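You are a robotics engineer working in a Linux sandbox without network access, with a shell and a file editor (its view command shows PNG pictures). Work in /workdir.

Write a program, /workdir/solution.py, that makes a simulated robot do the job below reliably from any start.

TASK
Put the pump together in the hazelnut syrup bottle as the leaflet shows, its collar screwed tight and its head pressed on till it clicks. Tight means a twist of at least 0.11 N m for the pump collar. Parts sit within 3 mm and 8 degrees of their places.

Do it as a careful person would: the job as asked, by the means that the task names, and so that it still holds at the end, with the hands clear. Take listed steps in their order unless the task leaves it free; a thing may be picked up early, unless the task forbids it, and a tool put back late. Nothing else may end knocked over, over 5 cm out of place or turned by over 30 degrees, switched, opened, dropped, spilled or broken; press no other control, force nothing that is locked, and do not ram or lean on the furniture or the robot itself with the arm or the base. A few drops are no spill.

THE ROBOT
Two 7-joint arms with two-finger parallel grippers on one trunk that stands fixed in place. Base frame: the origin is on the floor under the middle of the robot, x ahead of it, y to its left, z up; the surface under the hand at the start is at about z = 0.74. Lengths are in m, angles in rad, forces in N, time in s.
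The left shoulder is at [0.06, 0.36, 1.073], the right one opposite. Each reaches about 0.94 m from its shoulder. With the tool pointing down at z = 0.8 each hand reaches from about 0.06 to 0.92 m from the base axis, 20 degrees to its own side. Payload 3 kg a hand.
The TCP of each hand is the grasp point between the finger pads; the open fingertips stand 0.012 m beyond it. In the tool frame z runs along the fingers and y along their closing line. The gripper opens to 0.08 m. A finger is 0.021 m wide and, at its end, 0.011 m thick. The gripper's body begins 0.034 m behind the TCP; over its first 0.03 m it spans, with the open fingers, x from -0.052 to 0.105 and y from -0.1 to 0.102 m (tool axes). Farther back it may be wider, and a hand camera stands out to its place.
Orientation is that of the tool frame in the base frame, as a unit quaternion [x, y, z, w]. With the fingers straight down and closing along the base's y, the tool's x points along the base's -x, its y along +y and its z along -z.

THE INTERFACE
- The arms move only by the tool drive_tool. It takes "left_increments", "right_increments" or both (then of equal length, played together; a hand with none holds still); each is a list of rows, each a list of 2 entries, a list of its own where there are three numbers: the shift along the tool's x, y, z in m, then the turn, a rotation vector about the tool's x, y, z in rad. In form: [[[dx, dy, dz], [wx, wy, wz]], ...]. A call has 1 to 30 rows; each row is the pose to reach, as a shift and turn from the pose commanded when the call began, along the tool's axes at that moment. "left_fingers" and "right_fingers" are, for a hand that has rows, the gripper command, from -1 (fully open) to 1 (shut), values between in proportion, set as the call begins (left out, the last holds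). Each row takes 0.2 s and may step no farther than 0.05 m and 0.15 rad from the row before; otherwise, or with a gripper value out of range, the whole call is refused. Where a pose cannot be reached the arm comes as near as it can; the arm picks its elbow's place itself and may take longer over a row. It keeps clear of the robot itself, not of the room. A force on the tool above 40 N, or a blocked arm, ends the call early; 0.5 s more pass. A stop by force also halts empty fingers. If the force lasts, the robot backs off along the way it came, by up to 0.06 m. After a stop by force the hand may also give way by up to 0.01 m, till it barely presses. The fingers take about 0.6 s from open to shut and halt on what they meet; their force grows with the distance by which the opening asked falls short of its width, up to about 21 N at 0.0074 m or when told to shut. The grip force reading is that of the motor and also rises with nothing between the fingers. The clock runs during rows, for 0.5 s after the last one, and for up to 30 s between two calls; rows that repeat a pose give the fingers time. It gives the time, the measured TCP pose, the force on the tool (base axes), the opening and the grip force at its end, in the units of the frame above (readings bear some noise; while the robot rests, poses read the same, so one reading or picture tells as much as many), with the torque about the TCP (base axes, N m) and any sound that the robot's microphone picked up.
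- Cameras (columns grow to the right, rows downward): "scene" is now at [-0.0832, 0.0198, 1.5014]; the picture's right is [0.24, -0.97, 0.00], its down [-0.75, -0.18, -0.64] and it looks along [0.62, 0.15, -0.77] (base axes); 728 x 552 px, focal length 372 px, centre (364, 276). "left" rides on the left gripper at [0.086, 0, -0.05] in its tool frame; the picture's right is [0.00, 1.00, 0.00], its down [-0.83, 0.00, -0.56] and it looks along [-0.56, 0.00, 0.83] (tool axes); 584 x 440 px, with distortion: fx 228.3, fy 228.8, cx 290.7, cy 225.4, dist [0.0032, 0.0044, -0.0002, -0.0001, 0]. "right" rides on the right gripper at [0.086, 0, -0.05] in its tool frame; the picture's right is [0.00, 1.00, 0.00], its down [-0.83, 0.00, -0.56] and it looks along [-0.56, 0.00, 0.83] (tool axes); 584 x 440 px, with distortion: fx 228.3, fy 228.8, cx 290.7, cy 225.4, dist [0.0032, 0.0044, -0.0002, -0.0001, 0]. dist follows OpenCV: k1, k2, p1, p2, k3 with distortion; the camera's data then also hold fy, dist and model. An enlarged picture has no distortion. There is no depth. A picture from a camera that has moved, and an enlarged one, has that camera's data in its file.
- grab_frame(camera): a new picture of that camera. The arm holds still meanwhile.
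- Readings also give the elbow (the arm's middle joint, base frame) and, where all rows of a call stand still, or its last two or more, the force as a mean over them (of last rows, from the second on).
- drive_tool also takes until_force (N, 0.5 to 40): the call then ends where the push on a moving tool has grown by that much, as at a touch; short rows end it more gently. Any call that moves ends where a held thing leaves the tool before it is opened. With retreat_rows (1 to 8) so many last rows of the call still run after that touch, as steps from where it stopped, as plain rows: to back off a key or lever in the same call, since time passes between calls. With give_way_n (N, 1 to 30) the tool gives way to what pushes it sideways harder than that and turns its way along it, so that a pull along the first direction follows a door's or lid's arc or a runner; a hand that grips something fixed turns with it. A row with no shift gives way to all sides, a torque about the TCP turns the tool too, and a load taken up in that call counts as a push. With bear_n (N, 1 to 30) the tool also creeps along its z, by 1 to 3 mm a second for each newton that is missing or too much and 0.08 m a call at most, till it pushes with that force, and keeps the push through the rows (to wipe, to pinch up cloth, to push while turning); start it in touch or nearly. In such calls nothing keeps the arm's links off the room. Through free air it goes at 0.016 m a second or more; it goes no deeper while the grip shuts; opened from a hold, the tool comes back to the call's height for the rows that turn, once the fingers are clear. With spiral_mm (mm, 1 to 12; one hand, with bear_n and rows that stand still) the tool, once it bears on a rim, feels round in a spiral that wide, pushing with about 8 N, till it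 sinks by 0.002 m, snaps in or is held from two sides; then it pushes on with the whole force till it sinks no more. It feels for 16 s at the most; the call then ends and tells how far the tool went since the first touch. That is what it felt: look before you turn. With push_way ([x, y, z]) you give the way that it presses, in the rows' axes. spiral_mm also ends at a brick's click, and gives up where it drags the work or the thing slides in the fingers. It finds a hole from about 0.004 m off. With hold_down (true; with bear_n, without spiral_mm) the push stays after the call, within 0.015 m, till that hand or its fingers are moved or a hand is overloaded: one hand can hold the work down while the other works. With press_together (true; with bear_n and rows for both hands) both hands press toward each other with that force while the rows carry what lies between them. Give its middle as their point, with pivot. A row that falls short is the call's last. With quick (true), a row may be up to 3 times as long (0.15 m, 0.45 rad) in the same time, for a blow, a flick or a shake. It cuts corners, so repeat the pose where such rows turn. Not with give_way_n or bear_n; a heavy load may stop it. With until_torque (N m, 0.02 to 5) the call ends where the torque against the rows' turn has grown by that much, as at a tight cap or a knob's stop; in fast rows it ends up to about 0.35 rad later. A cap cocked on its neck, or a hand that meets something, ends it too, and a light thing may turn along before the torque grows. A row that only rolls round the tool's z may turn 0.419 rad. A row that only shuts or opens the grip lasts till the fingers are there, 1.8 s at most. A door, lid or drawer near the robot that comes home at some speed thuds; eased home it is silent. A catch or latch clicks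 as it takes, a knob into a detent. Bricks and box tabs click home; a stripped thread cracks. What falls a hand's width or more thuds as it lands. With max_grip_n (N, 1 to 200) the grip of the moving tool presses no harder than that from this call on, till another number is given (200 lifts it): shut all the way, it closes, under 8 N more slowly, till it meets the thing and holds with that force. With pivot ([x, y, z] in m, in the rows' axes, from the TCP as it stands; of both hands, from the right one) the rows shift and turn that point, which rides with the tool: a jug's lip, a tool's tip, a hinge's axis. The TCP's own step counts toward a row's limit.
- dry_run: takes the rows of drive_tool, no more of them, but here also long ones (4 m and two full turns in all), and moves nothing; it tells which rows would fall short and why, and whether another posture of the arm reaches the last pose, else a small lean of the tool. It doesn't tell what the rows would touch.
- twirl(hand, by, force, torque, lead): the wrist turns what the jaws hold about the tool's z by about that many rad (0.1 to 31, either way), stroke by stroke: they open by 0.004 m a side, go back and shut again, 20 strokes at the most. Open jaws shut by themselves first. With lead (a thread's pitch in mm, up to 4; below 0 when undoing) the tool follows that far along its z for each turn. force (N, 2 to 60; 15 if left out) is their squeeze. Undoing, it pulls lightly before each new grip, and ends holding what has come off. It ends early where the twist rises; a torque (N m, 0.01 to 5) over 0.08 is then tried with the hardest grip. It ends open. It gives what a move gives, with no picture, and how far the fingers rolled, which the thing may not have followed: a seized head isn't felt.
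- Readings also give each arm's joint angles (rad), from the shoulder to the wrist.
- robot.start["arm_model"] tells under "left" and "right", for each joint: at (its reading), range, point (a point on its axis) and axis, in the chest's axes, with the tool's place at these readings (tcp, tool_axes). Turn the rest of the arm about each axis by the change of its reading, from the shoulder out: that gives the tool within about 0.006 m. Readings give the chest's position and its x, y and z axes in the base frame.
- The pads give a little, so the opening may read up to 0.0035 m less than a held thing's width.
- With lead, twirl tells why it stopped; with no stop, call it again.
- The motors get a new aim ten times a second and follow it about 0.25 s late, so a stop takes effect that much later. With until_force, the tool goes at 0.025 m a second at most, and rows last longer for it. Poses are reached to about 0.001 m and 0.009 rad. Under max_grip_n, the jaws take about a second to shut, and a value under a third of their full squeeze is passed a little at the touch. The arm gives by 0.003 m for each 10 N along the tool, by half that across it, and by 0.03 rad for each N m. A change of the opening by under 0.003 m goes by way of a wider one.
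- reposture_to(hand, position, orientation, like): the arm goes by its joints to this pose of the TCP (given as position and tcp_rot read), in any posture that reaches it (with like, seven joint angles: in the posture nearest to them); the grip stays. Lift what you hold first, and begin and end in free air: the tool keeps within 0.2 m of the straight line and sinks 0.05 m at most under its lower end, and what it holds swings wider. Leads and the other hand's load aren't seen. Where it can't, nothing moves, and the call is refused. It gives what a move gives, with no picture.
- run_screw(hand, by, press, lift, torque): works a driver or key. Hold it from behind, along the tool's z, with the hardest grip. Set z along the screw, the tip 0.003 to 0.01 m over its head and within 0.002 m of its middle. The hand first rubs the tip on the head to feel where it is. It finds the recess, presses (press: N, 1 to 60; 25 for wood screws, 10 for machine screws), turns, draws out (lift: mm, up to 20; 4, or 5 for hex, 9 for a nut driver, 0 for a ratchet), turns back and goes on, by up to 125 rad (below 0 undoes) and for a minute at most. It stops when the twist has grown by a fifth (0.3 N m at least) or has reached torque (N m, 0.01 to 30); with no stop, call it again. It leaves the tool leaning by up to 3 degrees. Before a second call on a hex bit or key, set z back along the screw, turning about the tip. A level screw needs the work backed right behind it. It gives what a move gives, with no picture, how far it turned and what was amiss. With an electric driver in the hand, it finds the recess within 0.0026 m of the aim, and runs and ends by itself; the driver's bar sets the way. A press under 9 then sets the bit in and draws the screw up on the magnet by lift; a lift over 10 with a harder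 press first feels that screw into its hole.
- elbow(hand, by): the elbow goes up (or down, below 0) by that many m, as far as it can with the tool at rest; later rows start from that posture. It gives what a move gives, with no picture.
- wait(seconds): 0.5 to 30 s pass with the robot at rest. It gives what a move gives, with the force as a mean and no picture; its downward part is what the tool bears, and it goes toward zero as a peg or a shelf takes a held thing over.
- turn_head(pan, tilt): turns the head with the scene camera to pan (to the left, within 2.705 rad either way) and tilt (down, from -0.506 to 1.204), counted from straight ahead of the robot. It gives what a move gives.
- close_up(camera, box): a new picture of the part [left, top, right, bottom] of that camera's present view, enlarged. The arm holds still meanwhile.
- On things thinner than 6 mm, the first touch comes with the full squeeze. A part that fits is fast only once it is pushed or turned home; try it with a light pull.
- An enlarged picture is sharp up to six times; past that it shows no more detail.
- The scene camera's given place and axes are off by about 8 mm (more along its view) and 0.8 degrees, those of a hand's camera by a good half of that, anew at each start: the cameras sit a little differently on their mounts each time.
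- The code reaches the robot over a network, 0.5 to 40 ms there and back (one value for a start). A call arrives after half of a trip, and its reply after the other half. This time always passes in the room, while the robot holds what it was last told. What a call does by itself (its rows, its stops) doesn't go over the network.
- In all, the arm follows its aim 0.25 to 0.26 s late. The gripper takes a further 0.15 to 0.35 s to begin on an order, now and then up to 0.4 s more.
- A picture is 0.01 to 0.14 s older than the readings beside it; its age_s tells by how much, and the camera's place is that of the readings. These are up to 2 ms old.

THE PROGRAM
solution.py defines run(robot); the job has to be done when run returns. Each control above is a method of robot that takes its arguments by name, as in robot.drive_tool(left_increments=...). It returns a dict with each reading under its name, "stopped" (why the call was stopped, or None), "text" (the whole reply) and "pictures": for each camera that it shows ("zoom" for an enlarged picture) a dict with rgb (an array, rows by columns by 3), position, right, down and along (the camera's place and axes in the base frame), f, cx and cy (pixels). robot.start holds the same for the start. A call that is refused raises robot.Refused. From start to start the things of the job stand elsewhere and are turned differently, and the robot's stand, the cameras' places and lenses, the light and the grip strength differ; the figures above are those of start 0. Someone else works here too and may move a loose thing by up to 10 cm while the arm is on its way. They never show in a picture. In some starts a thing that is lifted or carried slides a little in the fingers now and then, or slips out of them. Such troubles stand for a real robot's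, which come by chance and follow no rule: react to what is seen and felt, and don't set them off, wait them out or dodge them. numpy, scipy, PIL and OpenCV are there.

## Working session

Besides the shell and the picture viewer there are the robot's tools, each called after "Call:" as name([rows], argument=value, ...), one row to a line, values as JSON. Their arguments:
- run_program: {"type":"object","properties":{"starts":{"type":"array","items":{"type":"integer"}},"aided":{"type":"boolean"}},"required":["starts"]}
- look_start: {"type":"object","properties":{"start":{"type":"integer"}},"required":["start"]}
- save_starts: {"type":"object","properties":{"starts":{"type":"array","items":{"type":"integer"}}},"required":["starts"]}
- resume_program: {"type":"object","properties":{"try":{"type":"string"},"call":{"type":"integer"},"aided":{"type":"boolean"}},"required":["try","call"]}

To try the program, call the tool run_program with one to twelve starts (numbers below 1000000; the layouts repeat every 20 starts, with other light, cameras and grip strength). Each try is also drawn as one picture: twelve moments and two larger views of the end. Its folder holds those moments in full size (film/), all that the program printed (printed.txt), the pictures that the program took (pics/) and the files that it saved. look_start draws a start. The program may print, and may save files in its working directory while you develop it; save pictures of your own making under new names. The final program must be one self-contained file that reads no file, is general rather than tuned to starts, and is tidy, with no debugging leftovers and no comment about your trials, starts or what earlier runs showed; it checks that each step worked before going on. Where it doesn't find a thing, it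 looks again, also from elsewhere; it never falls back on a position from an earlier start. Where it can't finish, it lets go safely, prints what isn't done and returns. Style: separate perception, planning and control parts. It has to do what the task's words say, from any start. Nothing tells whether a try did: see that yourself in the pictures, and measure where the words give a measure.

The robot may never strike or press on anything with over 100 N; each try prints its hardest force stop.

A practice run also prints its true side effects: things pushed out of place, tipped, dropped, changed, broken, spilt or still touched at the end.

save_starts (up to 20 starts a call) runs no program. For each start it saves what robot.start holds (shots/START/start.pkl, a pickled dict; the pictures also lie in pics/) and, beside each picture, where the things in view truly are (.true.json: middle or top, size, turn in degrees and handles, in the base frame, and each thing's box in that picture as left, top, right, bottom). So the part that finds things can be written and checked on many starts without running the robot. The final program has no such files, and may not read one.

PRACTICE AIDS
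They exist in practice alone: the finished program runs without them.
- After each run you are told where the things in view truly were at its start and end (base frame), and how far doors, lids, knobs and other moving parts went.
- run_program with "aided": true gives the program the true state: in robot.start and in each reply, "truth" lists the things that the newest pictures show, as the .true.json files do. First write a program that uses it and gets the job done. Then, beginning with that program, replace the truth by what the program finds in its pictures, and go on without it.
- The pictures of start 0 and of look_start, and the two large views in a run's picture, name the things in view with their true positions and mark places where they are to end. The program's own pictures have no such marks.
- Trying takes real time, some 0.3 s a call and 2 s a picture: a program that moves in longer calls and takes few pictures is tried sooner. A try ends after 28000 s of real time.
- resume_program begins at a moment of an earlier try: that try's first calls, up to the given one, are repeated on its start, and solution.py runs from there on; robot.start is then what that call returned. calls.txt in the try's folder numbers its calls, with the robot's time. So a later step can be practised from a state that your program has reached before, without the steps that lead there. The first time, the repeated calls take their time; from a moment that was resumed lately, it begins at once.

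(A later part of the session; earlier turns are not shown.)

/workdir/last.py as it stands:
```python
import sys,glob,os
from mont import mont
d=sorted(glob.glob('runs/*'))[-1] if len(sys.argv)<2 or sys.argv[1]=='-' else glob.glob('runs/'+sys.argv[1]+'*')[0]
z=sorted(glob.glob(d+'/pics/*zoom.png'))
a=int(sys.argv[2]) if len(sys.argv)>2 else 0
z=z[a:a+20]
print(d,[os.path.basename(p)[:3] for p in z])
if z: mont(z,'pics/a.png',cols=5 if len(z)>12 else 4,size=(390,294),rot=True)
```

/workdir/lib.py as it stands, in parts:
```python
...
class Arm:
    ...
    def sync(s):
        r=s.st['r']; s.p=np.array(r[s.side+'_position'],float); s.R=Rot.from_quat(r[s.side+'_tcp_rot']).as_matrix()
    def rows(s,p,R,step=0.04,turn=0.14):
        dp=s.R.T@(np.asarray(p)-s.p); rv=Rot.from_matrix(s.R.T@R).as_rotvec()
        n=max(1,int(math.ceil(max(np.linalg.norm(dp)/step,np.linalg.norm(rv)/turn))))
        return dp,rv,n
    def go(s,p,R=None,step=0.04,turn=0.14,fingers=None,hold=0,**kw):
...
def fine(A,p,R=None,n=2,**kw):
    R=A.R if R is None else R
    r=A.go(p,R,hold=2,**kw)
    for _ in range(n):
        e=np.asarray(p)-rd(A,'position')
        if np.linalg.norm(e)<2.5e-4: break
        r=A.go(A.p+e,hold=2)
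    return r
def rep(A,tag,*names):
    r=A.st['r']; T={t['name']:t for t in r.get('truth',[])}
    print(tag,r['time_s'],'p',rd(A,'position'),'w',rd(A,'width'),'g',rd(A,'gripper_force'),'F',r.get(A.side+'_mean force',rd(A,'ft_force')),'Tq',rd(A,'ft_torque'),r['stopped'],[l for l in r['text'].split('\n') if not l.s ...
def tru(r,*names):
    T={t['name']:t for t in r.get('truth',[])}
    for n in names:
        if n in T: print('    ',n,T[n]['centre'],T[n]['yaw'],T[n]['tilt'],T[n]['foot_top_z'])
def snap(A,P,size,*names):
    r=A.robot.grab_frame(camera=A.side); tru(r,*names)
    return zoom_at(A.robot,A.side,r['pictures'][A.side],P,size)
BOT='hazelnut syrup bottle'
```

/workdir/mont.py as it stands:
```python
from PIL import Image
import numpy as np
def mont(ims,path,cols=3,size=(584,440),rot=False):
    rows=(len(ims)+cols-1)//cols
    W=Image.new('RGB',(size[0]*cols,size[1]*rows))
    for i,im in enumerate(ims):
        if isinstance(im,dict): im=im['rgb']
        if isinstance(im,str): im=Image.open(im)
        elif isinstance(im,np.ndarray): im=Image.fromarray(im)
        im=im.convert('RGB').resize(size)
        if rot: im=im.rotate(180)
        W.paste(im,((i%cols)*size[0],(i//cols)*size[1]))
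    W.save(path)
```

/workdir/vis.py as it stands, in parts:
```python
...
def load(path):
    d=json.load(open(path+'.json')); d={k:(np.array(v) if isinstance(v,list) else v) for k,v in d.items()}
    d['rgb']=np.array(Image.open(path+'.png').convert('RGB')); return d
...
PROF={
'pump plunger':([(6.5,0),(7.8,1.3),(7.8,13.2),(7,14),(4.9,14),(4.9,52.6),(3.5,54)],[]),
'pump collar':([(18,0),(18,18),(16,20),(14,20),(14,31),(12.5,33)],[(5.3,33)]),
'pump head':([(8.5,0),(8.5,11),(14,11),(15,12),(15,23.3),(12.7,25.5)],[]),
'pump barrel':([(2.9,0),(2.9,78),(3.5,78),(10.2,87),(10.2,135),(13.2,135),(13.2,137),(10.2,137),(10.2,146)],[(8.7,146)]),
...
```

View /workdir/start0/pics/000_scene.png

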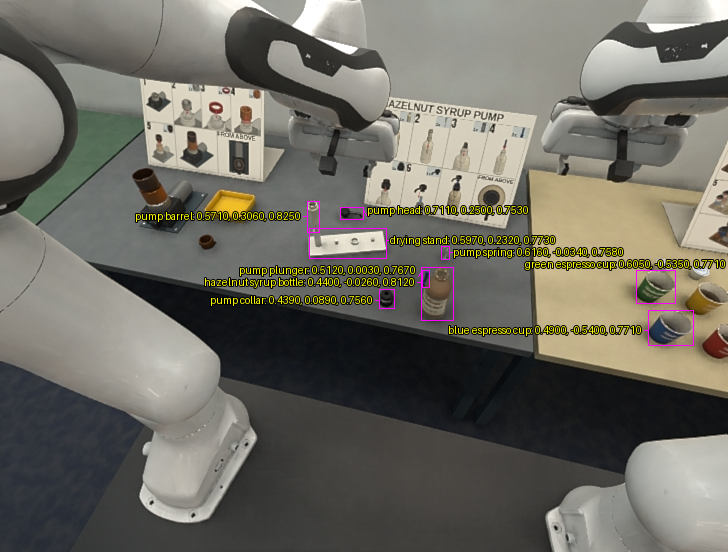

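```bash
cd /workdir; ls runs/004_start0/pics | head -50; ls runs/004_start9/pics | head -60; ls pics; cat runs/012_start16/printed.txt | tail -60; cat runs/012_start16/calls.txt | tail -20
```

```text
000_left.json
000_left.png
000_right.json
000_right.png
000_scene.json
000_scene.png
003_scene.json
003_scene.png
004_zoom.json
004_zoom.png
005_zoom.json
005_zoom.png
006_zoom.json
006_zoom.png
007_zoom.json
007_zoom.png
008_zoom.json
008_zoom.png
009_zoom.json
009_zoom.png
010_zoom.json
010_zoom.png
013_right.json
013_right.png
014_zoom.json
014_zoom.png
021_left.json
021_left.png
022_zoom.json
022_zoom.png
028_right.json
028_right.png
029_zoom.json
029_zoom.png
035_left.json
035_left.png
036_zoom.json
036_zoom.png
043_left.json
043_left.png
044_zoom.json
044_zoom.png
050_left.json
050_left.png
051_zoom.json
051_zoom.png
058_left.json
058_left.png
059_zoom.json
059_zoom.png
000_left.json
000_left.png
000_right.json
000_right.png
000_scene.json
000_scene.png
003_scene.json
003_scene.png
004_zoom.json
004_zoom.png
005_zoom.json
005_zoom.png
006_zoom.json
006_zoom.png
007_zoom.json
007_zoom.png
008_zoom.json
008_zoom.png
009_zoom.json
009_zoom.png
010_zoom.json
010_zoom.png
014_right.json
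014_right.png
015_zoom.json
015_zoom.png
021_left.json
021_left.png
022_zoom.json
022_zoom.png
028_left.json
028_left.png
029_zoom.json
029_zoom.png
035_left.json
035_left.png
036_zoom.json
036_zoom.png
043_left.json
043_left.png
044_zoom.json
044_zoom.png
050_right.json
050_right.png
051_zoom.json
051_zoom.png
057_left.json
057_left.png
058_zoom.json
058_zoom.png
a.png
b.png
leaf.png
m0.png
m1.png
m2.png
m3.png
p0hand.png
p0scene.png
p9hand.png
p9scene.png
turn -68.7 123.2 p [0.4463, -0.1298, 0.9119] w 0.0274 g 42.3 F [0.8, 1.6, 7.3] Tq [-0.06, 0.08, -0.03] None []
     hazelnut syrup bottle [0.446, -0.13, 0.813] 106.0 0 [0.74, 0.885]
     pump collar [0.446, -0.13, 0.896] -35.0 0 [0.879, 0.912]
ease 124.7 p [0.4458, -0.1301, 0.9121] w 0.0274 g 42.5 F [0.35, 0.72, 3.06] Tq [0.01, -0.04, 0.01] None []
open 126.8 p [0.4455, -0.1299, 0.9124] w 0.0403 g 0.0 F [0.15, 0.3, 0.23] Tq [-0.04, 0.04, -0.01] None []
back 129.8 p [0.4457, -0.13, 0.9116] w 0.0403 g 0.1 F [-0.2, 0.4, 0.4] Tq [0.0, 0.02, -0.02] None []
shut 131.9 p [0.4457, -0.13, 0.9116] w 0.0274 g 42.7 F [0.21, -0.3, 0.08] Tq [0.0, 0.03, -0.03] None []
turn -69.1 137.2 p [0.4467, -0.1306, 0.9091] w 0.0274 g 43.1 F [1.1, 0.1, 8.9] Tq [-0.07, 0.19, 0.03] None []
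     hazelnut syrup bottle [0.446, -0.13, 0.812] 105.0 0 [0.74, 0.885]
     pump collar [0.446, -0.13, 0.894] 50.0 0 [0.877, 0.91]
ease 138.6 p [0.4455, -0.1306, 0.9093] w 0.0274 g 43.4 F [1.24, 0.19, 1.77] Tq [-0.05, -0.13, 0.01] None []
open 140.3 p [0.4459, -0.1306, 0.9083] w 0.0403 g 0.0 F [0.58, -0.03, 0.3] Tq [-0.01, 0.01, 0.0] None []
back 143.3 p [0.4451, -0.1306, 0.9089] w 0.0403 g 0.2 F [-0.2, 0.0, 0.3] Tq [0.0, 0.02, 0.0] None []
shut 145.4 p [0.4452, -0.1306, 0.9089] w 0.0274 g 43.3 F [0.06, 0.31, 0.18] Tq [0.01, -0.01, -0.03] None []
turn -68.6 150.7 p [0.4464, -0.1304, 0.9067] w 0.0273 g 43.4 F [0.6, -2.7, 8.2] Tq [-0.08, 0.06, 0.0] None []
     hazelnut syrup bottle [0.446, -0.13, 0.813] 105.0 0 [0.74, 0.885]
     pump collar [0.446, -0.129, 0.891] 135.0 0 [0.875, 0.908]
ease 152.1 p [0.4454, -0.1304, 0.907] w 0.0273 g 43.5 F [1.07, -0.89, 2.08] Tq [-0.05, -0.1, 0.0] None []
open 153.8 p [0.4453, -0.1307, 0.9069] w 0.0395 g 0.0 F [0.32, -0.27, 0.02] Tq [0.01, 0.0, 0.0] None []
back 156.8 p [0.4462, -0.1302, 0.9063] w 0.0395 g 0.2 F [0.3, -0.6, -0.2] Tq [-0.01, 0.01, -0.02] None []
shut 158.9 p [0.445, -0.1298, 0.9061] w 0.0281 g 42.9 F [-0.04, 0.38, 0.04] Tq [-0.02, 0.04, 0.02] None []
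turn -68.8 164.2 p [0.4468, -0.1303, 0.9039] w 0.0278 g 42.8 F [0.1, -1.5, 8.4] Tq [-0.09, 0.07, 0.0] None []
     hazelnut syrup bottle [0.447, -0.129, 0.812] 103.0 0 [0.74, 0.885]
     pump collar [0.447, -0.129, 0.889] -139.0 0 [0.873, 0.906]
turn 68.9 176.2 p [0.4471, -0.129, 0.9026] w 0.028 g 42.7 F [-1.8, -2.3, 18.5] Tq [-0.18, -0.02, -0.05] None []
     hazelnut syrup bottle [0.447, -0.13, 0.812] 103.0 0 [0.74, 0.885]
     pump collar [0.447, -0.13, 0.888] 84.0 0 [0.871, 0.904]
turn 60.3 177.6 p [0.4472, -0.1289, 0.9025] w 0.028 g 42.9 F [-1.73, -2.13, 19.86] Tq [-0.15, -0.02, 0.06] None []
turn 52.0 178.9 p [0.4473, -0.129, 0.9024] w 0.028 g 43.3 F [-0.47, -2.19, 19.97] Tq [-0.13, 0.03, -0.04] None []
     hazelnut syrup bottle [0.447, -0.13, 0.812] 103.0 0 [0.74, 0.885]
     pump collar [0.447, -0.13, 0.888] 66.0 0 [0.871, 0.904]
turn 43.0 180.4 p [0.4475, -0.1291, 0.9023] w 0.028 g 43.0 F [-0.8, -1.92, 19.66] Tq [-0.15, -0.01, -0.01] None []
turn 34.6 181.7 p [0.4478, -0.1292, 0.9023] w 0.028 g 42.6 F [-0.63, -2.13, 19.61] Tq [-0.21, 0.0, 0.07] None []
     hazelnut syrup bottle [0.447, -0.13, 0.812] 103.0 0 [0.74, 0.885]
     pump collar [0.447, -0.13, 0.888] 49.0 0 [0.871, 0.904]
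turn 26.1 183.1 p [0.4479, -0.1294, 0.9022] w 0.0282 g 43.3 F [-1.1, -1.74, 19.48] Tq [-0.14, -0.01, 0.13] None []
turn 17.2 184.5 p [0.4481, -0.1293, 0.9021] w 0.0282 g 42.7 F [-1.56, -1.59, 20.4] Tq [-0.14, 0.07, 0.15] None []
     hazelnut syrup bottle [0.447, -0.13, 0.812] 102.0 0 [0.74, 0.885]
     pump collar [0.447, -0.13, 0.887] 32.0 0 [0.871, 0.904]
turn 8.7 185.9 p [0.4482, -0.1294, 0.902] w 0.0281 g 43.1 F [-0.78, -0.94, 19.34] Tq [-0.12, -0.01, 0.13] None []
turn 0.3 187.2 p [0.448, -0.1291, 0.902] w 0.0281 g 42.9 F [-1.1, -1.38, 20.97] Tq [-0.17, 0.07, 0.18] None []
     hazelnut syrup bottle [0.447, -0.129, 0.812] 88.0 0 [0.74, 0.885]
     pump collar [0.447, -0.129, 0.887] 15.0 0 [0.871, 0.904]
turn -8.3 188.6 p [0.4479, -0.1288, 0.902] w 0.0281 g 42.7 F [0.58, -1.33, 20.13] Tq [-0.19, -0.01, 0.1] None []
turn -16.8 190.0 p [0.4483, -0.1287, 0.902] w 0.0281 g 43.4 F [1.56, -1.4, 20.3] Tq [-0.23, -0.01, 0.09] None []
     hazelnut syrup bottle [0.447, -0.128, 0.812] 71.0 0 [0.74, 0.885]
     pump collar [0.447, -0.128, 0.887] -2.0 0 [0.871, 0.904]
turn -25.3 191.4 p [0.448, -0.1285, 0.902] w 0.0281 g 43.5 F [-0.61, -0.4, 20.32] Tq [-0.17, 0.03, 0.18] None []
turn -34.2 192.7 p [0.4472, -0.1286, 0.9022] w 0.0281 g 42.9 F [-0.91, -1.31, 20.17] Tq [-0.3, 0.06, 0.12] None []
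     hazelnut syrup bottle [0.446, -0.128, 0.812] 54.0 0 [0.74, 0.885]
     pump collar [0.446, -0.128, 0.887] -19.0 0 [0.871, 0.904]
turn -42.5 194.2 p [0.4474, -0.1281, 0.9022] w 0.0281 g 43.2 F [-0.46, -0.19, 20.12] Tq [-0.15, 0.07, 0.11] None []
turn -51.2 195.5 p [0.4482, -0.1286, 0.9021] w 0.0281 g 42.9 F [-0.38, 0.16, 20.5] Tq [-0.12, 0.06, 0.17] None []
     hazelnut syrup bottle [0.447, -0.128, 0.812] 37.0 0 [0.74, 0.885]
     pump collar [0.447, -0.128, 0.887] -36.0 0 [0.871, 0.904]
turn -59.9 196.9 p [0.4482, -0.1287, 0.9021] w 0.0281 g 43.1 F [1.13, -2.16, 19.46] Tq [-0.08, -0.05, 0.13] None []
turn -68.5 198.2 p [0.4485, -0.1282, 0.9022] w 0.0281 g 43.5 F [1.7, 0.71, 20.21] Tq [-0.13, 0.04, 0.17] None []
     hazelnut syrup bottle [0.448, -0.127, 0.812] 20.0 0 [0.74, 0.885]
     pump collar [0.448, -0.127, 0.887] -53.0 0 [0.871, 0.904]
144 181.7 s drive_tool
145 181.7 s grab_frame
146 183.1 s drive_tool
147 184.5 s drive_tool
148 184.5 s grab_frame
149 185.9 s drive_tool
150 187.2 s drive_tool
151 187.2 s grab_frame
152 188.6 s drive_tool
153 190.0 s drive_tool
154 190.0 s grab_frame
155 191.4 s drive_tool
156 192.7 s drive_tool
157 192.8 s grab_frame
158 194.2 s drive_tool
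159 195.5 s drive_tool
160 195.5 s grab_frame
161 196.9 s drive_tool
162 198.2 s drive_tool
163 198.3 s grab_frame
```

View /workdir/pics/p9hand.png

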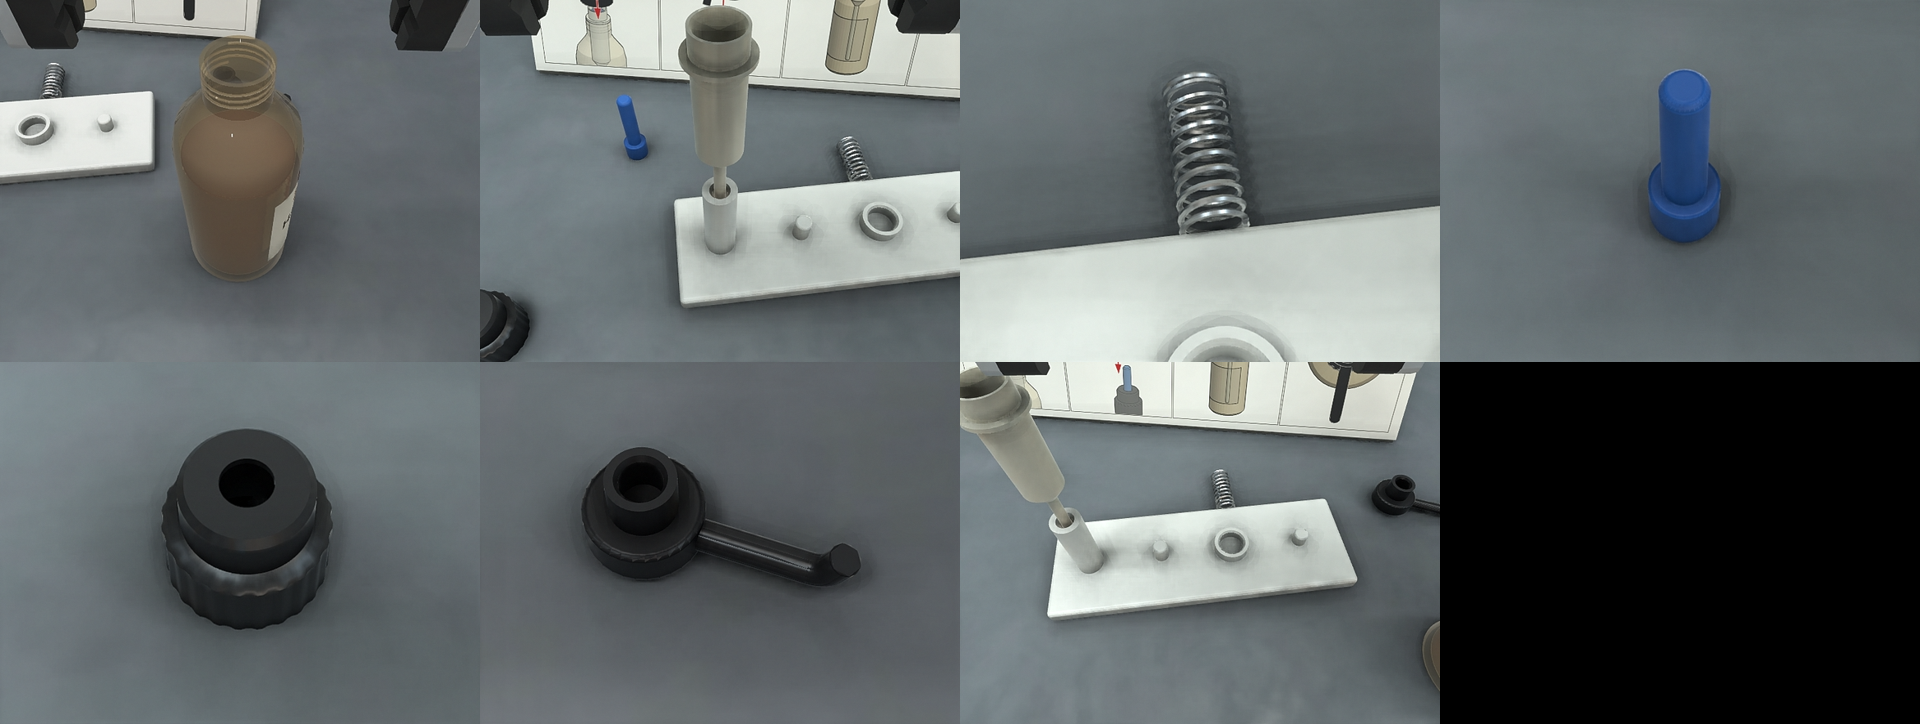

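```bash
cd /workdir; python -c "
import pickle,json,numpy as np
s=pickle.load(open('shots/0/start.pkl','rb'))
print(s.keys()); print(json.dumps(s['arm_model'],default=lambda a:np.asarray(a).tolist())[:3000]); print(s['text'])
"; python -c "import torch" ; python -c "import numba"; python -c "import sklearn"; which gcc
```

```text
dict_keys(['stopped', 'text', 'time_s', 'left_position', 'left_tcp_rot', 'left_ft_force', 'left_ft_torque', 'left_width', 'left_gripper_force', 'left_joint angles', 'left_elbow', 'right_position', 'right_tcp_rot', 'right_ft_force', 'right_ft_torque', 'right_width', 'right_gripper_force', 'right_joint angles', 'right_elbow', 'chest position', 'chest axes', 'head pan, tilt', 'pictures', 'arm_model'])
{"left": {"at": [0.23928, -0.1686, 0.08884, 2.30349, 0.01763, 1.00688, 0.31608], "range": [[-2.86234, 2.86234], [-1.72788, 1.72788], [-2.86234, 2.86234], [0.10472, 3.03687], [-2.86234, 2.86234], [-0.57596, 3.12414], [-3.64774, 2.07694]], "point": [[0.06, 0.36, 0.0], [0.06, 0.36, 0.0], [0.0085, 0.3726, 0.3115], [0.0854, 0.3463, 0.3253], [0.4351, 0.2299, 0.1895], [0.4351, 0.2299, 0.1895], [0.5186, 0.2024, 0.0824]], "axis": [[0.0, 0.0, -1.0], [0.2369, 0.9715, 0.0], [0.163, -0.0398, -0.9858], [0.321, 0.947, 0.0149], [-0.8025, 0.2636, 0.5352], [0.3121, 0.9501, 0.0], [0.0008, -0.0003, 1.0]], "slides": [false, false, false, false, false, false, false], "tcp": [0.5186, 0.2025, -0.0176], "tool_axes": [[-1.0, 0.0014, 0.0008], [0.0014, 1.0, 0.0003], [-0.0008, 0.0003, -1.0]]}, "right": {"at": [0.13073, -0.12078, 0.08849, 2.15723, 0.01204, 1.10479, 0.2131], "range": [[-2.86234, 2.86234], [-1.72788, 1.72788], [-2.86234, 2.86234], [0.10472, 3.03687], [-2.86234, 2.86234], [-0.57596, 3.12414], [-3.64774, 2.07694]], "point": [[0.06, -0.36, 0.0], [0.06, -0.36, 0.0], [0.0222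, -0.365, 0.3137], [0.1022, -0.3471, 0.3236], [0.4735, -0.2657, 0.2247], [0.4735, -0.2657, 0.2247], [0.5595, -0.2471, 0.1177]], "axis": [[0.0, 0.0, 1.0], [-0.1303, 0.9915, 0.0], [-0.1195, -0.0157, 0.9927], [-0.2169, 0.9761, -0.0107], [0.8731, 0.1891, -0.4494], [-0.2116, 0.9774, 0.0001], [-0.0001, 0.0, -1.0]], "slides": [false, false, false, false, false, false, false], "tcp": [0.5595, -0.2471, 0.0177], "tool_axes": [[-1.0, -0.0001, 0.0001], [-0.0001, 1.0, 0.0], [-0.0001, 0.0, -1.0]]}}
time_s: 0.0
left_position: [0.5185, 0.2024, 1.0555]
left_tcp_rot: [0.001, 1.0, 0.0, 0.0]
left_ft_force: [0.1, 0.4, 0.8]
left_ft_torque: [0.01, -0.03, 0.01]
left_width: 0.0801
left_gripper_force: 0.1
left_joint angles: [0.239, -0.169, 0.089, 2.304, 0.017, 1.007, 0.316]
left_elbow: [0.0857, 0.3446, 1.3986]
right_position: [0.5595, -0.2469, 1.0908]
right_tcp_rot: [0.0, 1.0, 0.0, 0.0]
right_ft_force: [-0.1, 0.1, -0.2]
right_ft_torque: [0.01, 0.01, -0.01]
right_width: 0.08
right_gripper_force: 0.1
right_joint angles: [0.131, -0.12, 0.089, 2.157, 0.012, 1.105, 0.213]
right_elbow: [0.1032, -0.3479, 1.3966]
chest position: [0.0002, 0.0, 1.073]
chest axes: [[1.0, 0.0, 0.0], [0.0, 1.0, 0.0], [0.0, 0.0, 1.0]]
head pan, tilt: [0.241, 0.881]Traceback (most recent call last):
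  File "<string>", line 1, in <module>
    import torch
ModuleNotFoundError: No module named 'torch'
Traceback (most recent call last):
  File "<string>", line 1, in <module>
    import numba
ModuleNotFoundError: No module named 'numba'
Traceback (most recent call last):
  File "<string>", line 1, in <module>
    import sklearn
ModuleNotFoundError: No module named 'sklearn'
which: no gcc in (/usr/local/sbin:/usr/local/bin:/usr/sbin:/usr/bin:/sbin:/bin)
```

```bash
cd /workdir; sed -n 128,146p runs/012_start16/calls.txt; python - <<'E'
import json,glob
for f in glob.glob('shots/16/pics/*.true.json'):
    for t in json.load(open(f))['things']: print(f[-16:],t['name'],t['centre'],t['yaw'],t['tilt'],t['size'])
E
cat > solution.py <<'E'
import sys,os
sys.path.insert(0,'/workdir')
from lib import *
import json
def run(robot):
    st={'r':robot.start}
    L=Arm(robot,'left',st); R=Arm(robot,'right',st); A=R
    def look(*n): 
        r=robot.grab_frame(camera='scene'); tru(r,BOT,'pump collar',*n); return r
    def roll(a,step=0.3,hold=0,**kw):
        n=max(1,int(np.ceil(abs(a)/step))); rows=[[[0,0,0],[0,0,a*(i+1)/n]] for i in range(n)]; rows+=[rows[-1]]*hold
        r=robot.drive_tool(right_increments=rows,**kw); st['r']=r; A.sync(); return r
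    def yaw(): return np.degrees(np.arctan2(-A.R[1,0],-A.R[0,0])).round(1)
    roll(0,hold=8,bear_n=29); rep(A,'bear %s'%yaw()); print(st['r']['text'])
    roll(2.4,0.05*2,bear_n=29,until_torque=0.14); rep(A,'turn %s'%yaw()); look()
    for i in range(6):
        T=[robot.wait(seconds=0.5)['right_ft_torque'][2] for k in range(3)]; print(T)
        roll(0.1,hold=3,bear_n=29); rep(A,'turn %s'%yaw())
        if i%2: look()
    roll(0,hold=3,bear_n=1); roll(0,hold=3,right_fingers=0); rep(A,'open')
    A.go(A.p+[0,0,0.1]); r=look('pump head','pump plunger')
    T={t['name']:t for t in r['truth']}
    print(T.keys())
E
```

```text
128 156.8 s drive_tool
129 158.9 s drive_tool
130 160.3 s drive_tool
131 164.2 s drive_tool
132 164.2 s grab_frame
133 165.6 s drive_tool
134 167.1 s drive_tool
135 170.1 s drive_tool
136 172.2 s drive_tool
137 173.9 s drive_tool
138 176.2 s drive_tool
139 176.2 s grab_frame
140 177.6 s drive_tool
141 178.9 s drive_tool
142 179.0 s grab_frame
143 180.4 s drive_tool
144 181.7 s drive_tool
145 181.7 s grab_frame
146 183.1 s drive_tool
_scene.true.json hazelnut syrup bottle [0.446, -0.13, 0.812] 107.0 0 [0.059, 0.059, 0.145]
_scene.true.json pump barrel [0.574, 0.067, 0.825] -82.0 0 [0.026, 0.026, 0.146]
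_scene.true.json pump spring [0.523, 0.167, 0.758] 176.0 0 [0.014, 0.015, 0.036]
_scene.true.json pump plunger [0.508, -0.044, 0.767] -127.0 0 [0.016, 0.016, 0.054]
_scene.true.json pump collar [0.415, 0.007, 0.756] 35.0 0 [0.036, 0.036, 0.033]
_scene.true.json pump head [0.658, -0.003, 0.753] 102.0 0 [0.03, 0.069, 0.026]
_scene.true.json drying stand [0.585, -0.01, 0.773] -82.0 0 [0.21, 0.072, 0.067]
_scene.true.json pump leaflet [0.876, -0.081, 0.873] -98.0 0 [0.42, 0.193, 0.265]
_right.true.json hazelnut syrup bottle [0.446, -0.13, 0.812] 107.0 0 [0.059, 0.059, 0.145]
_right.true.json pump barrel [0.574, 0.067, 0.825] -82.0 0 [0.026, 0.026, 0.146]
_right.true.json pump spring [0.523, 0.167, 0.758] 176.0 0 [0.014, 0.015, 0.036]
_right.true.json pump plunger [0.508, -0.044, 0.767] -127.0 0 [0.016, 0.016, 0.054]
_right.true.json pump collar [0.415, 0.007, 0.756] 35.0 0 [0.036, 0.036, 0.033]
_right.true.json pump head [0.658, -0.003, 0.753] 102.0 0 [0.03, 0.069, 0.026]
_right.true.json drying stand [0.585, -0.01, 0.773] -82.0 0 [0.21, 0.072, 0.067]
_right.true.json pump leaflet [0.876, -0.081, 0.873] -98.0 0 [0.42, 0.193, 0.265]
0_left.true.json hazelnut syrup bottle [0.446, -0.13, 0.812] 107.0 0 [0.059, 0.059, 0.145]
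0_left.true.json pump barrel [0.574, 0.067, 0.825] -82.0 0 [0.026, 0.026, 0.146]
0_left.true.json pump spring [0.523, 0.167, 0.758] 176.0 0 [0.014, 0.015, 0.036]
0_left.true.json pump plunger [0.508, -0.044, 0.767] -127.0 0 [0.016, 0.016, 0.054]
0_left.true.json pump collar [0.415, 0.007, 0.756] 35.0 0 [0.036, 0.036, 0.033]
0_left.true.json pump head [0.658, -0.003, 0.753] 102.0 0 [0.03, 0.069, 0.026]
0_left.true.json drying stand [0.585, -0.01, 0.773] -82.0 0 [0.21, 0.072, 0.067]
0_left.true.json pump leaflet [0.876, -0.081, 0.873] -98.0 0 [0.42, 0.193, 0.265]
```

```bash
cd /workdir; cat >> solution.py <<'E'
    psi=np.radians(12); Rg=Rz(psi)@DOWN
    b=np.array(T[BOT]['centre'][:2])
    A.go([0.6389,-0.007,1.0],Rg,fingers=-0.2); fine(A,[0.6389,-0.007,0.80]); fine(A,[0.6389,-0.007,0.7615]); A.go(A.p,fingers=1,hold=6); rep(A,'grip')
    A.go([0.6389,-0.007,1.0]); A.go([*b,1.0]); fine(A,[*b,0.962]); snap(A,[*b,0.94],0.08,'pump head','pump plunger')
    A.go(A.p-[0,0,0.02],step=0.003,until_force=1.5); rep(A,'touch'); snap(A,[*b,0.93],0.08,'pump head','pump plunger')
    for i in range(20):
        r=A.go(A.p-[0,0,0.002],hold=2,until_force=10); rep(A,'press')
        if i%3==0: look('pump head','pump plunger','pump spring')
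        if 'click' in r['text'] or rd(A,'ft_force')[2]>32: break
    print(r['text'])
    snap(A,[*b,0.92],0.08,'pump head','pump plunger')
    A.go(A.p+[0,0,0.012],step=0.003); rep(A,'up'); A.go(A.p,fingers=-0.2,hold=4); A.go(A.p+[0,0,0.05]); snap(A,[*b,0.92],0.1,'pump head','pump plunger')
E
```

```text
(no output)
```

Call:
resume_program(try="012_start16", call=138, aided=true)

```text
start 16: the program ran to its end; ended at 254 s after 77 calls; force stops 0; side effects: none; picture: runs/013_start16/film.png
truly, at the start (base frame, m): hazelnut syrup bottle middle [0.446, -0.13, 0.812], turned 107.0 degrees; pump barrel middle [0.574, 0.067, 0.825], turned -82.0 degrees; pump spring middle [0.523, 0.167, 0.758], turned 176.0 degrees; pump plunger middle [0.508, -0.044, 0.767], turned -127.0 degrees; pump collar middle [0.415, 0.007, 0.756], turned 35.0 degrees; pump head middle [0.658, -0.003, 0.753], turned 102.0 degrees; drying stand middle [0.585, -0.01, 0.773], turned -82.0 degrees; pump leaflet middle [0.876, -0.081, 0.873], turned -98.0 degrees
truly, at the end (base frame, m): hazelnut syrup bottle middle [0.45, -0.127, 0.812], turned 69.0 degrees; pump barrel middle [0.45, -0.127, 0.824], turned -129.0 degrees; pump plunger middle [0.449, -0.127, 0.906], turned -170.0 degrees; pump collar middle [0.45, -0.127, 0.887], turned -4.0 degrees; pump head middle [0.467, -0.12, 0.933], turned 111.0 degrees; worn burr middle [0.46, 0.46, 0.752], turned -70.0 degrees; drying stand middle [0.585, -0.01, 0.773], turned -82.0 degrees; scrap tray middle [0.61, 0.46, 0.754], turned -90.0 degrees; bean funnel middle [0.53, 0.63, 0.873], turned -90.0 degrees
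   pump plunger [0.45, -0.127, 0.906] -170.0 1 [0.878, 0.933]
press 243.1 p [0.4495, -0.1259, 0.9412] w 0.0284 g 42.8 F [0.23, -0.48, 12.18] Tq [0.0, 0.03, 0.0] None []
press 244.2 p [0.4501, -0.1261, 0.9412] w 0.0284 g 42.7 F [0.09, -0.12, 17.02] Tq [0.0, 0.03, 0.0] None []
press 245.4 p [0.4506, -0.1261, 0.941] w 0.0284 g 43.3 F [-0.76, -0.4, 19.75] Tq [0.0, 0.05, 0.0] None []
     hazelnut syrup bottle [0.45, -0.127, 0.812] 69.0 0 [0.74, 0.885]
     pump collar [0.45, -0.127, 0.887] -4.0 0 [0.871, 0.904]
     pump head [0.469, -0.119, 0.932] 111.0 0 [0.919, 0.945]
     pump plunger [0.45, -0.126, 0.905] -170.0 3 [0.878, 0.933]
press 246.6 p [0.4506, -0.1259, 0.9409] w 0.0284 g 43.3 F [-0.97, -1.31, 23.85] Tq [-0.01, 0.02, 0.01] None []
press 247.7 p [0.4508, -0.1256, 0.9408] w 0.0284 g 43.1 F [-1.48, -1.86, 28.67] Tq [-0.02, 0.08, 0.01] None []
press 248.8 p [0.4513, -0.1255, 0.9406] w 0.0284 g 42.8 F [-2.77, -2.86, 33.02] Tq [-0.01, 0.1, 0.0] None []
     hazelnut syrup bottle [0.45, -0.127, 0.812] 69.0 0 [0.74, 0.885]
     pump collar [0.45, -0.127, 0.887] -4.0 0 [0.871, 0.904]
     pump head [0.47, -0.119, 0.932] 111.0 0 [0.919, 0.945]
     pump plunger [0.451, -0.126, 0.905] -170.0 4 [0.878, 0.933]
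time_s: 248.8
left_position: [0.4245, 0.3001, 0.9502]
left_tcp_rot: [0.658, 0.659, -0.258, 0.259]
left_ft_force: [0.1, -0.1, 0.4]
left_mean force: [0.36, 0.05, 0.08]
left_ft_torque: [-0.01, 0.03, -0.02]
left_width: 0.08
left_gripper_force: 0.1
left_joint angles: [0.981, -0.565, -1.15, 2.789, 0.363, 0.707, -1.941]
left_elbow: [0.0432, 0.5211, 1.3564]
right_position: [0.4513, -0.1255, 0.9406]
right_tcp_rot: [-0.104, 0.995, -0.001, 0.007]
right_ft_force: [-2.2, -3.5, 32.4]
right_mean force: [-2.77, -2.86, 33.02]
right_ft_torque: [-0.01, 0.1, 0.0]
right_width: 0.0284
right_gripper_force: 42.8
right_joint angles: [0.344, -0.068, 0.197, 2.531, 0.009, 0.665, 0.328]
right_elbow: [0.1089, -0.3253, 1.3921]
right joints allow a turn about the tool's z of: [1.745, -3.84]
chest position: [-0.0005, 0.0002, 1.0732]
chest axes: [[1.0, 0.0, 0.0006], [0.0, 1.0, -0.0001], [-0.0006, 0.0001, 1.0]]
head pan, tilt: [0.012, 0.873]
     pump head [0.47, -0.119, 0.932] 111.0 0 [0.919, 0.945]
     pump plunger [0.451, -0.126, 0.905] -170.0 4 [0.878, 0.933]
up 250.5 p [0.4494, -0.1263, 0.9413] w 0.0284 g 42.9 F [0.5, -0.8, 6.5] Tq [-0.03, -0.03, -0.02] None []
     pump head [0.467, -0.12, 0.933] 111.0 0 [0.92, 0.946]
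     pump plunger [0.449, -0.127, 0.906] -170.0 0 [0.879, 0.933]
```

```bash
cd /workdir; grep -v '^left\|^right\|^chest\|^head p\|^time' runs/013_start16/printed.txt | cut -c1-220; python last.py
```

```text
bear 69.0 178.5 p [0.447, -0.1291, 0.9027] w 0.0279 g 42.7 F [-5.52, -3.06, 28.13] Tq [-0.04, 0.23, 0.01] None []
turn 16.0 181.7 p [0.4481, -0.1272, 0.9023] w 0.0279 g 42.7 F [-0.8, 1.2, 1.5] Tq [-0.02, -0.03, -0.01] stopped in row 10 (right hand): the torque grew by the amount asked; the commanded pose is now the measured one ['st
     hazelnut syrup bottle [0.448, -0.127, 0.812] 93.0 0 [0.74, 0.885]
     pump collar [0.449, -0.127, 0.888] 30.0 0 [0.871, 0.904]
[-0.01, -0.02, 0.01]
turn 10.4 186.2 p [0.4503, -0.1255, 0.9022] w 0.0279 g 43.2 F [-5.22, -0.77, 26.53] Tq [-0.06, 0.19, 0.05] None []
[0.05, 0.0, -0.04]
turn 4.7 190.7 p [0.4508, -0.1253, 0.9022] w 0.0279 g 42.7 F [-3.31, -0.26, 28.44] Tq [-0.18, 0.13, 0.14] None []
     hazelnut syrup bottle [0.451, -0.125, 0.812] 87.0 0 [0.74, 0.885]
     pump collar [0.451, -0.125, 0.887] 19.0 0 [0.871, 0.904]
[0.09, 0.08, 0.11]
turn -0.7 195.2 p [0.4512, -0.1251, 0.9022] w 0.0279 g 43.2 F [-3.79, -0.8, 29.19] Tq [-0.2, 0.08, 0.19] None []
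[0.16, 0.12, 0.13]
turn -6.1 199.7 p [0.4519, -0.1249, 0.9021] w 0.0279 g 42.9 F [-0.71, -1.06, 28.78] Tq [-0.21, 0.12, 0.23] None []
     hazelnut syrup bottle [0.452, -0.125, 0.812] 80.0 0 [0.74, 0.885]
     pump collar [0.452, -0.125, 0.887] 7.0 0 [0.871, 0.904]
[0.17, 0.24, 0.2]
turn -11.9 204.2 p [0.4523, -0.1252, 0.9021] w 0.0279 g 42.5 F [-1.07, -1.49, 28.87] Tq [-0.21, 0.08, 0.24] None []
[0.04, 0.02, -0.04]
turn -18.0 208.6 p [0.4527, -0.1255, 0.902] w 0.028 g 43.0 F [1.97, -2.32, 28.8] Tq [-0.48, 0.16, 0.2] None []
     hazelnut syrup bottle [0.452, -0.125, 0.812] 69.0 0 [0.74, 0.885]
     pump collar [0.452, -0.125, 0.887] -4.0 0 [0.871, 0.904]
open 211.8 p [0.4485, -0.1271, 0.9012] w 0.0401 g 0.0 F [0.31, -0.08, 0.88] Tq [0.01, 0.02, -0.03] None []
     hazelnut syrup bottle [0.449, -0.127, 0.812] 69.0 0 [0.74, 0.885]
     pump collar [0.449, -0.127, 0.887] -4.0 0 [0.871, 0.904]
     pump head [0.658, -0.003, 0.753] 102.0 0 [0.74, 0.766]
     pump plunger [0.45, -0.127, 0.906] -170.0 0 [0.879, 0.933]
dict_keys(['hazelnut syrup bottle', 'pump barrel', 'pump plunger', 'pump collar', 'pump head', 'worn burr', 'drying stand', 'scrap tray', 'bean funnel'])
grip 225.0 p [0.6391, -0.0073, 0.7614] w 0.0285 g 43.5 F [-0.08, -0.11, -0.07] Tq [-0.03, 0.01, 0.03] None []
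     pump head [0.468, -0.12, 0.953] 111.0 1 [0.939, 0.966]
     pump plunger [0.45, -0.127, 0.906] -170.0 0 [0.879, 0.933]
STOP stopped in row 5 (right hand): the force on the tool changed by as much as was asked; the commanded pose now lies on the row's line, as far along as the tool got
touch 233.6 p [0.4493, -0.1265, 0.9518] w 0.0284 g 42.5 F [0.1, 0.9, -0.2] Tq [0.05, -0.04, -0.01] stopped in row 5 (right hand): the force on the tool changed by as much as was asked; the commanded pose now lies on the 
     pump head [0.468, -0.119, 0.943] 111.0 1 [0.929, 0.956]
     pump plunger [0.45, -0.127, 0.907] -170.0 0 [0.88, 0.934]
press 234.8 p [0.4486, -0.1263, 0.9504] w 0.0284 g 43.3 F [0.57, 0.23, 1.7] Tq [0.0, -0.02, -0.03] None []
     hazelnut syrup bottle [0.449, -0.127, 0.812] 69.0 0 [0.74, 0.885]
     pump collar [0.449, -0.127, 0.887] -4.0 0 [0.871, 0.904]
     pump head [0.467, -0.119, 0.942] 111.0 1 [0.928, 0.955]
     pump plunger [0.449, -0.126, 0.906] -170.0 0 [0.879, 0.933]
press 236.1 p [0.4485, -0.1261, 0.9487] w 0.0284 g 43.2 F [-0.05, 0.11, 2.9] Tq [-0.03, 0.0, 0.01] None []
press 237.2 p [0.4491, -0.1258, 0.9476] w 0.0284 g 43.4 F [-0.07, 0.04, 5.16] Tq [-0.02, 0.01, 0.0] None []
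press 238.4 p [0.4492, -0.1261, 0.9469] w 0.0284 g 43.2 F [-0.31, -0.23, 6.89] Tq [0.0, -0.01, 0.0] None []
     hazelnut syrup bottle [0.449, -0.127, 0.812] 69.0 0 [0.74, 0.885]
     pump collar [0.449, -0.127, 0.887] -4.0 0 [0.871, 0.904]
     pump head [0.468, -0.119, 0.938] 111.0 1 [0.925, 0.951]
     pump plunger [0.449, -0.126, 0.906] -170.0 1 [0.879, 0.933]
press 239.6 p [0.4489, -0.1255, 0.9461] w 0.0284 g 42.9 F [0.07, -0.07, 9.33] Tq [0.0, 0.01, 0.0] None []
press 240.7 p [0.4497, -0.1264, 0.9438] w 0.0284 g 43.5 F [-0.36, -0.06, 7.92] Tq [0.03, -0.01, -0.01] None []
press 241.9 p [0.4493, -0.1267, 0.9416] w 0.0284 g 42.8 F [0.08, -0.04, 9.1] Tq [0.02, -0.01, -0.01] None ['heard: snap']
     hazelnut syrup bottle [0.449, -0.127, 0.812] 69.0 0 [0.74, 0.885]
     pump collar [0.449, -0.127, 0.887] -4.0 0 [0.871, 0.904]
     pump head [0.468, -0.12, 0.933] 111.0 1 [0.92, 0.946]
     pump plunger [0.45, -0.127, 0.906] -170.0 1 [0.878, 0.933]
press 243.1 p [0.4495, -0.1259, 0.9412] w 0.0284 g 42.8 F [0.23, -0.48, 12.18] Tq [0.0, 0.03, 0.0] None []
press 244.2 p [0.4501, -0.1261, 0.9412] w 0.0284 g 42.7 F [0.09, -0.12, 17.02] Tq [0.0, 0.03, 0.0] None []
press 245.4 p [0.4506, -0.1261, 0.941] w 0.0284 g 43.3 F [-0.76, -0.4, 19.75] Tq [0.0, 0.05, 0.0] None []
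     hazelnut syrup bottle [0.45, -0.127, 0.812] 69.0 0 [0.74, 0.885]
     pump collar [0.45, -0.127, 0.887] -4.0 0 [0.871, 0.904]
     pump head [0.469, -0.119, 0.932] 111.0 0 [0.919, 0.945]
     pump plunger [0.45, -0.126, 0.905] -170.0 3 [0.878, 0.933]
press 246.6 p [0.4506, -0.1259, 0.9409] w 0.0284 g 43.3 F [-0.97, -1.31, 23.85] Tq [-0.01, 0.02, 0.01] None []
press 247.7 p [0.4508, -0.1256, 0.9408] w 0.0284 g 43.1 F [-1.48, -1.86, 28.67] Tq [-0.02, 0.08, 0.01] None []
press 248.8 p [0.4513, -0.1255, 0.9406] w 0.0284 g 42.8 F [-2.77, -2.86, 33.02] Tq [-0.01, 0.1, 0.0] None []
     hazelnut syrup bottle [0.45, -0.127, 0.812] 69.0 0 [0.74, 0.885]
     pump collar [0.45, -0.127, 0.887] -4.0 0 [0.871, 0.904]
     pump head [0.47, -0.119, 0.932] 111.0 0 [0.919, 0.945]
     pump plunger [0.451, -0.126, 0.905] -170.0 4 [0.878, 0.933]
     pump head [0.47, -0.119, 0.932] 111.0 0 [0.919, 0.945]
     pump plunger [0.451, -0.126, 0.905] -170.0 4 [0.878, 0.933]
up 250.5 p [0.4494, -0.1263, 0.9413] w 0.0284 g 42.9 F [0.5, -0.8, 6.5] Tq [-0.03, -0.03, -0.02] None []
     pump head [0.467, -0.12, 0.933] 111.0 0 [0.92, 0.946]
     pump plunger [0.449, -0.127, 0.906] -170.0 0 [0.879, 0.933]
runs/013_start16 ['219', '222', '242', '247']
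```

View /workdir/pics/a.png

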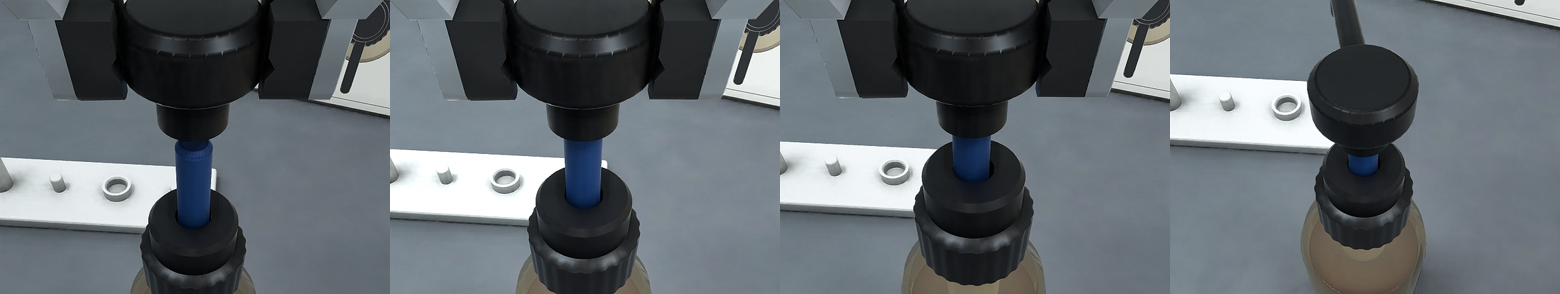

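```bash
mkdir -p /workdir/src; cd /workdir; cat > kin.py <<'E'
import math, numpy as np
from scipy.spatial.transform import Rotation
def turn(v): return Rotation.from_rotvec(v).as_matrix()
def turn_of(R): return Rotation.from_matrix(R).as_rotvec()
def about_z(a): c,s=math.cos(a),math.sin(a); return np.array([[c,-s,0],[s,c,0],[0,0,1.]])
def about_y(a): c,s=math.cos(a),math.sin(a); return np.array([[c,0,s],[0,1.,0],[-s,0,c]])
DOWN=np.diag([-1.,1,-1])
def stanceR(s): return about_z(s[3])@about_y(-s[4])@DOWN@about_z(s[5])
class Chain:
    def __init__(s,m,chest,axes):
        C=np.array(axes,float).T
        s.at=np.array(m['at']); s.lim=np.array(m['range']); s.pt=np.array(m['point'])@C.T+chest; s.ax=np.array(m['axis'])@C.T
        s.ax/=np.linalg.norm(s.ax,axis=1,keepdims=True)
        s.p0=C@np.array(m['tcp'])+chest; s.R0=C@np.array(m['tool_axes']).T
        s.K=np.array([np.cross(np.eye(3),a) for a in s.ax]); s.K2=s.K@s.K
    def fk(s,q):
        d=(q-s.at)[:,None,None]; E=np.eye(3)+np.sin(d)*s.K+(1-np.cos(d))*s.K2
        R=np.eye(3); t=np.zeros(3); P=np.empty((7,3)); A=np.empty((7,3))
        for i in range(7):
            P[i]=R@s.pt[i]+t; A[i]=R@s.ax[i]; R=R@E[i]; t=P[i]-R@s.pt[i]
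        return R@s.p0+t,R@s.R0,P,A
    def ik(s,q,p,R,n=4,k=0.0):
        for _ in range(n):
            pp,RR,P,A=s.fk(q); e=np.r_[p-pp,0.3*turn_of(R@RR.T)]
            J=np.vstack([np.cross(A,pp-P).T,0.3*A.T])
            q=np.clip(q+J.T@np.linalg.solve(J@J.T+1e-4*np.eye(6),e),*s.lim.T)
        return q,np.linalg.norm(e)
class Hand:
    def __init__(s,robot,side,st):
        s.robot=robot; s.side=side; s.st=st; r=robot.start
        s.chain=Chain(r['arm_model'][side],np.array(r['chest position']),r['chest axes']) if 'arm_model' in r else None
        R=s.R; s.ang=np.array([math.atan2(-R[0,1],R[1,1]),0,0]); s.ang[1]=math.atan2((about_z(-s.ang[0])@R)[0,2],-R[2,2])
    def rd(s,k): return np.array(s.st['r'][s.side+'_'+k],float)
    p=property(lambda s:s.rd('position')); R=property(lambda s:Rotation.from_quat(s.rd('tcp_rot')).as_matrix()); q=property(lambda s:s.rd('joint angles'))
    def path(s,goal,step=0.035):
        a=np.r_[s.p,s.ang]; goal=np.array(goal,float); d=goal-a
        n=max(1,math.ceil(max(np.linalg.norm(d[:3])/step,(math.hypot(d[4],abs(d[3])+abs(d[5])))/0.12)))
        return a+d*np.arange(1,n+1)[:,None]/n
    def go(s,goal,step=0.035,fingers=None,hold=0,**kw):
        if len(goal)==3: goal=np.r_[goal,s.ang]
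        W=s.path(goal,step)
        for i in range(0,len(W),22):
            w=W[i:i+22]; p,R=s.p,s.R
            rows=[[(R.T@(x[:3]-p)).tolist(),turn_of(R.T@stanceR(x)).tolist()] for x in w]; rows+=[rows[-1]]*hold
            a={s.side+'_increments':rows}
            if fingers is not None: a[s.side+'_fingers']=fingers
            r=s.st['r']=s.robot.drive_tool(**a,**kw); s.ang=w[-1,3:]
            if r['stopped']: print('STOP',r['stopped']); break
        return r
def extra(r): return [l for l in r['text'].split('\n') if not l.startswith(('left','right','chest','head p','time'))]
E
cat > solution.py <<'E'
import sys,os
sys.path.insert(0,'/workdir')
from kin import *
np.set_printoptions(precision=4,suppress=True,linewidth=200)
def run(robot):
    st={'r':robot.start}
    L=Hand(robot,'left',st); R=Hand(robot,'right',st); h=math.pi/2
    def go(H,g,**k):
        q=H.q
        for w in H.path(g if len(g)==6 else np.r_[g,H.ang]): q,e=H.chain.ik(q,w[:3],stanceR(w))
        r=H.go(g,**k); print(H.side,np.array(g),'err',H.p-g[:3],'q',H.q,'pred',q.round(2),round(e,4),extra(r),H.rd('ft_force'))
    go(L,[0.45,0.3,1.1,0,0,0]); go(R,[0.45,-0.3,1.1,0,0,0])
    go(L,[0.45,0.1,1.1,h,-h,0],fingers=0.57); go(R,[0.45,-0.1,1.1,-h,-h,0],fingers=-0.1)
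    go(L,[0.45,0.0,1.1,h,-h,0])
    for y in (0.07,0.05,0.04,0.034,0.03,0.028,0.026):
        go(R,[0.45,-y,1.1,-h,-h,0],step=0.005,until_force=3)
    print(robot.dry_run(right_increments=[[[0,0,0.003],[0,0,0]],[[0,0,0.01],[0,0,0]],[[0,0,0.03],[0,0,0]],[[0,0,0.06],[0,0,0]],[[0,0,0.09],[0,0,0]]]))
    robot.close_up(camera='scene',box=[250,100,550,330]); robot.grab_frame(camera='scene'); robot.grab_frame(camera='right')
    go(R,[0.45,-0.1,1.1,-h,-h,0])
    go(R,[0.45,-0.3,1.1,0,0,0]); 
    # 90 degree variant: right from above
    go(R,[0.45,-0.1,1.2,h,0,0]); go(R,[0.45,0.0,1.2,h,0,0],step=0.01,until_force=3)
    for z in (0.07,0.05,0.04,0.034,0.03,0.026):
        go(R,[0.45,0,1.1+z,h,0,0],step=0.005,until_force=3)
    robot.grab_frame(camera='scene')
E
```

```text
(no output)
```

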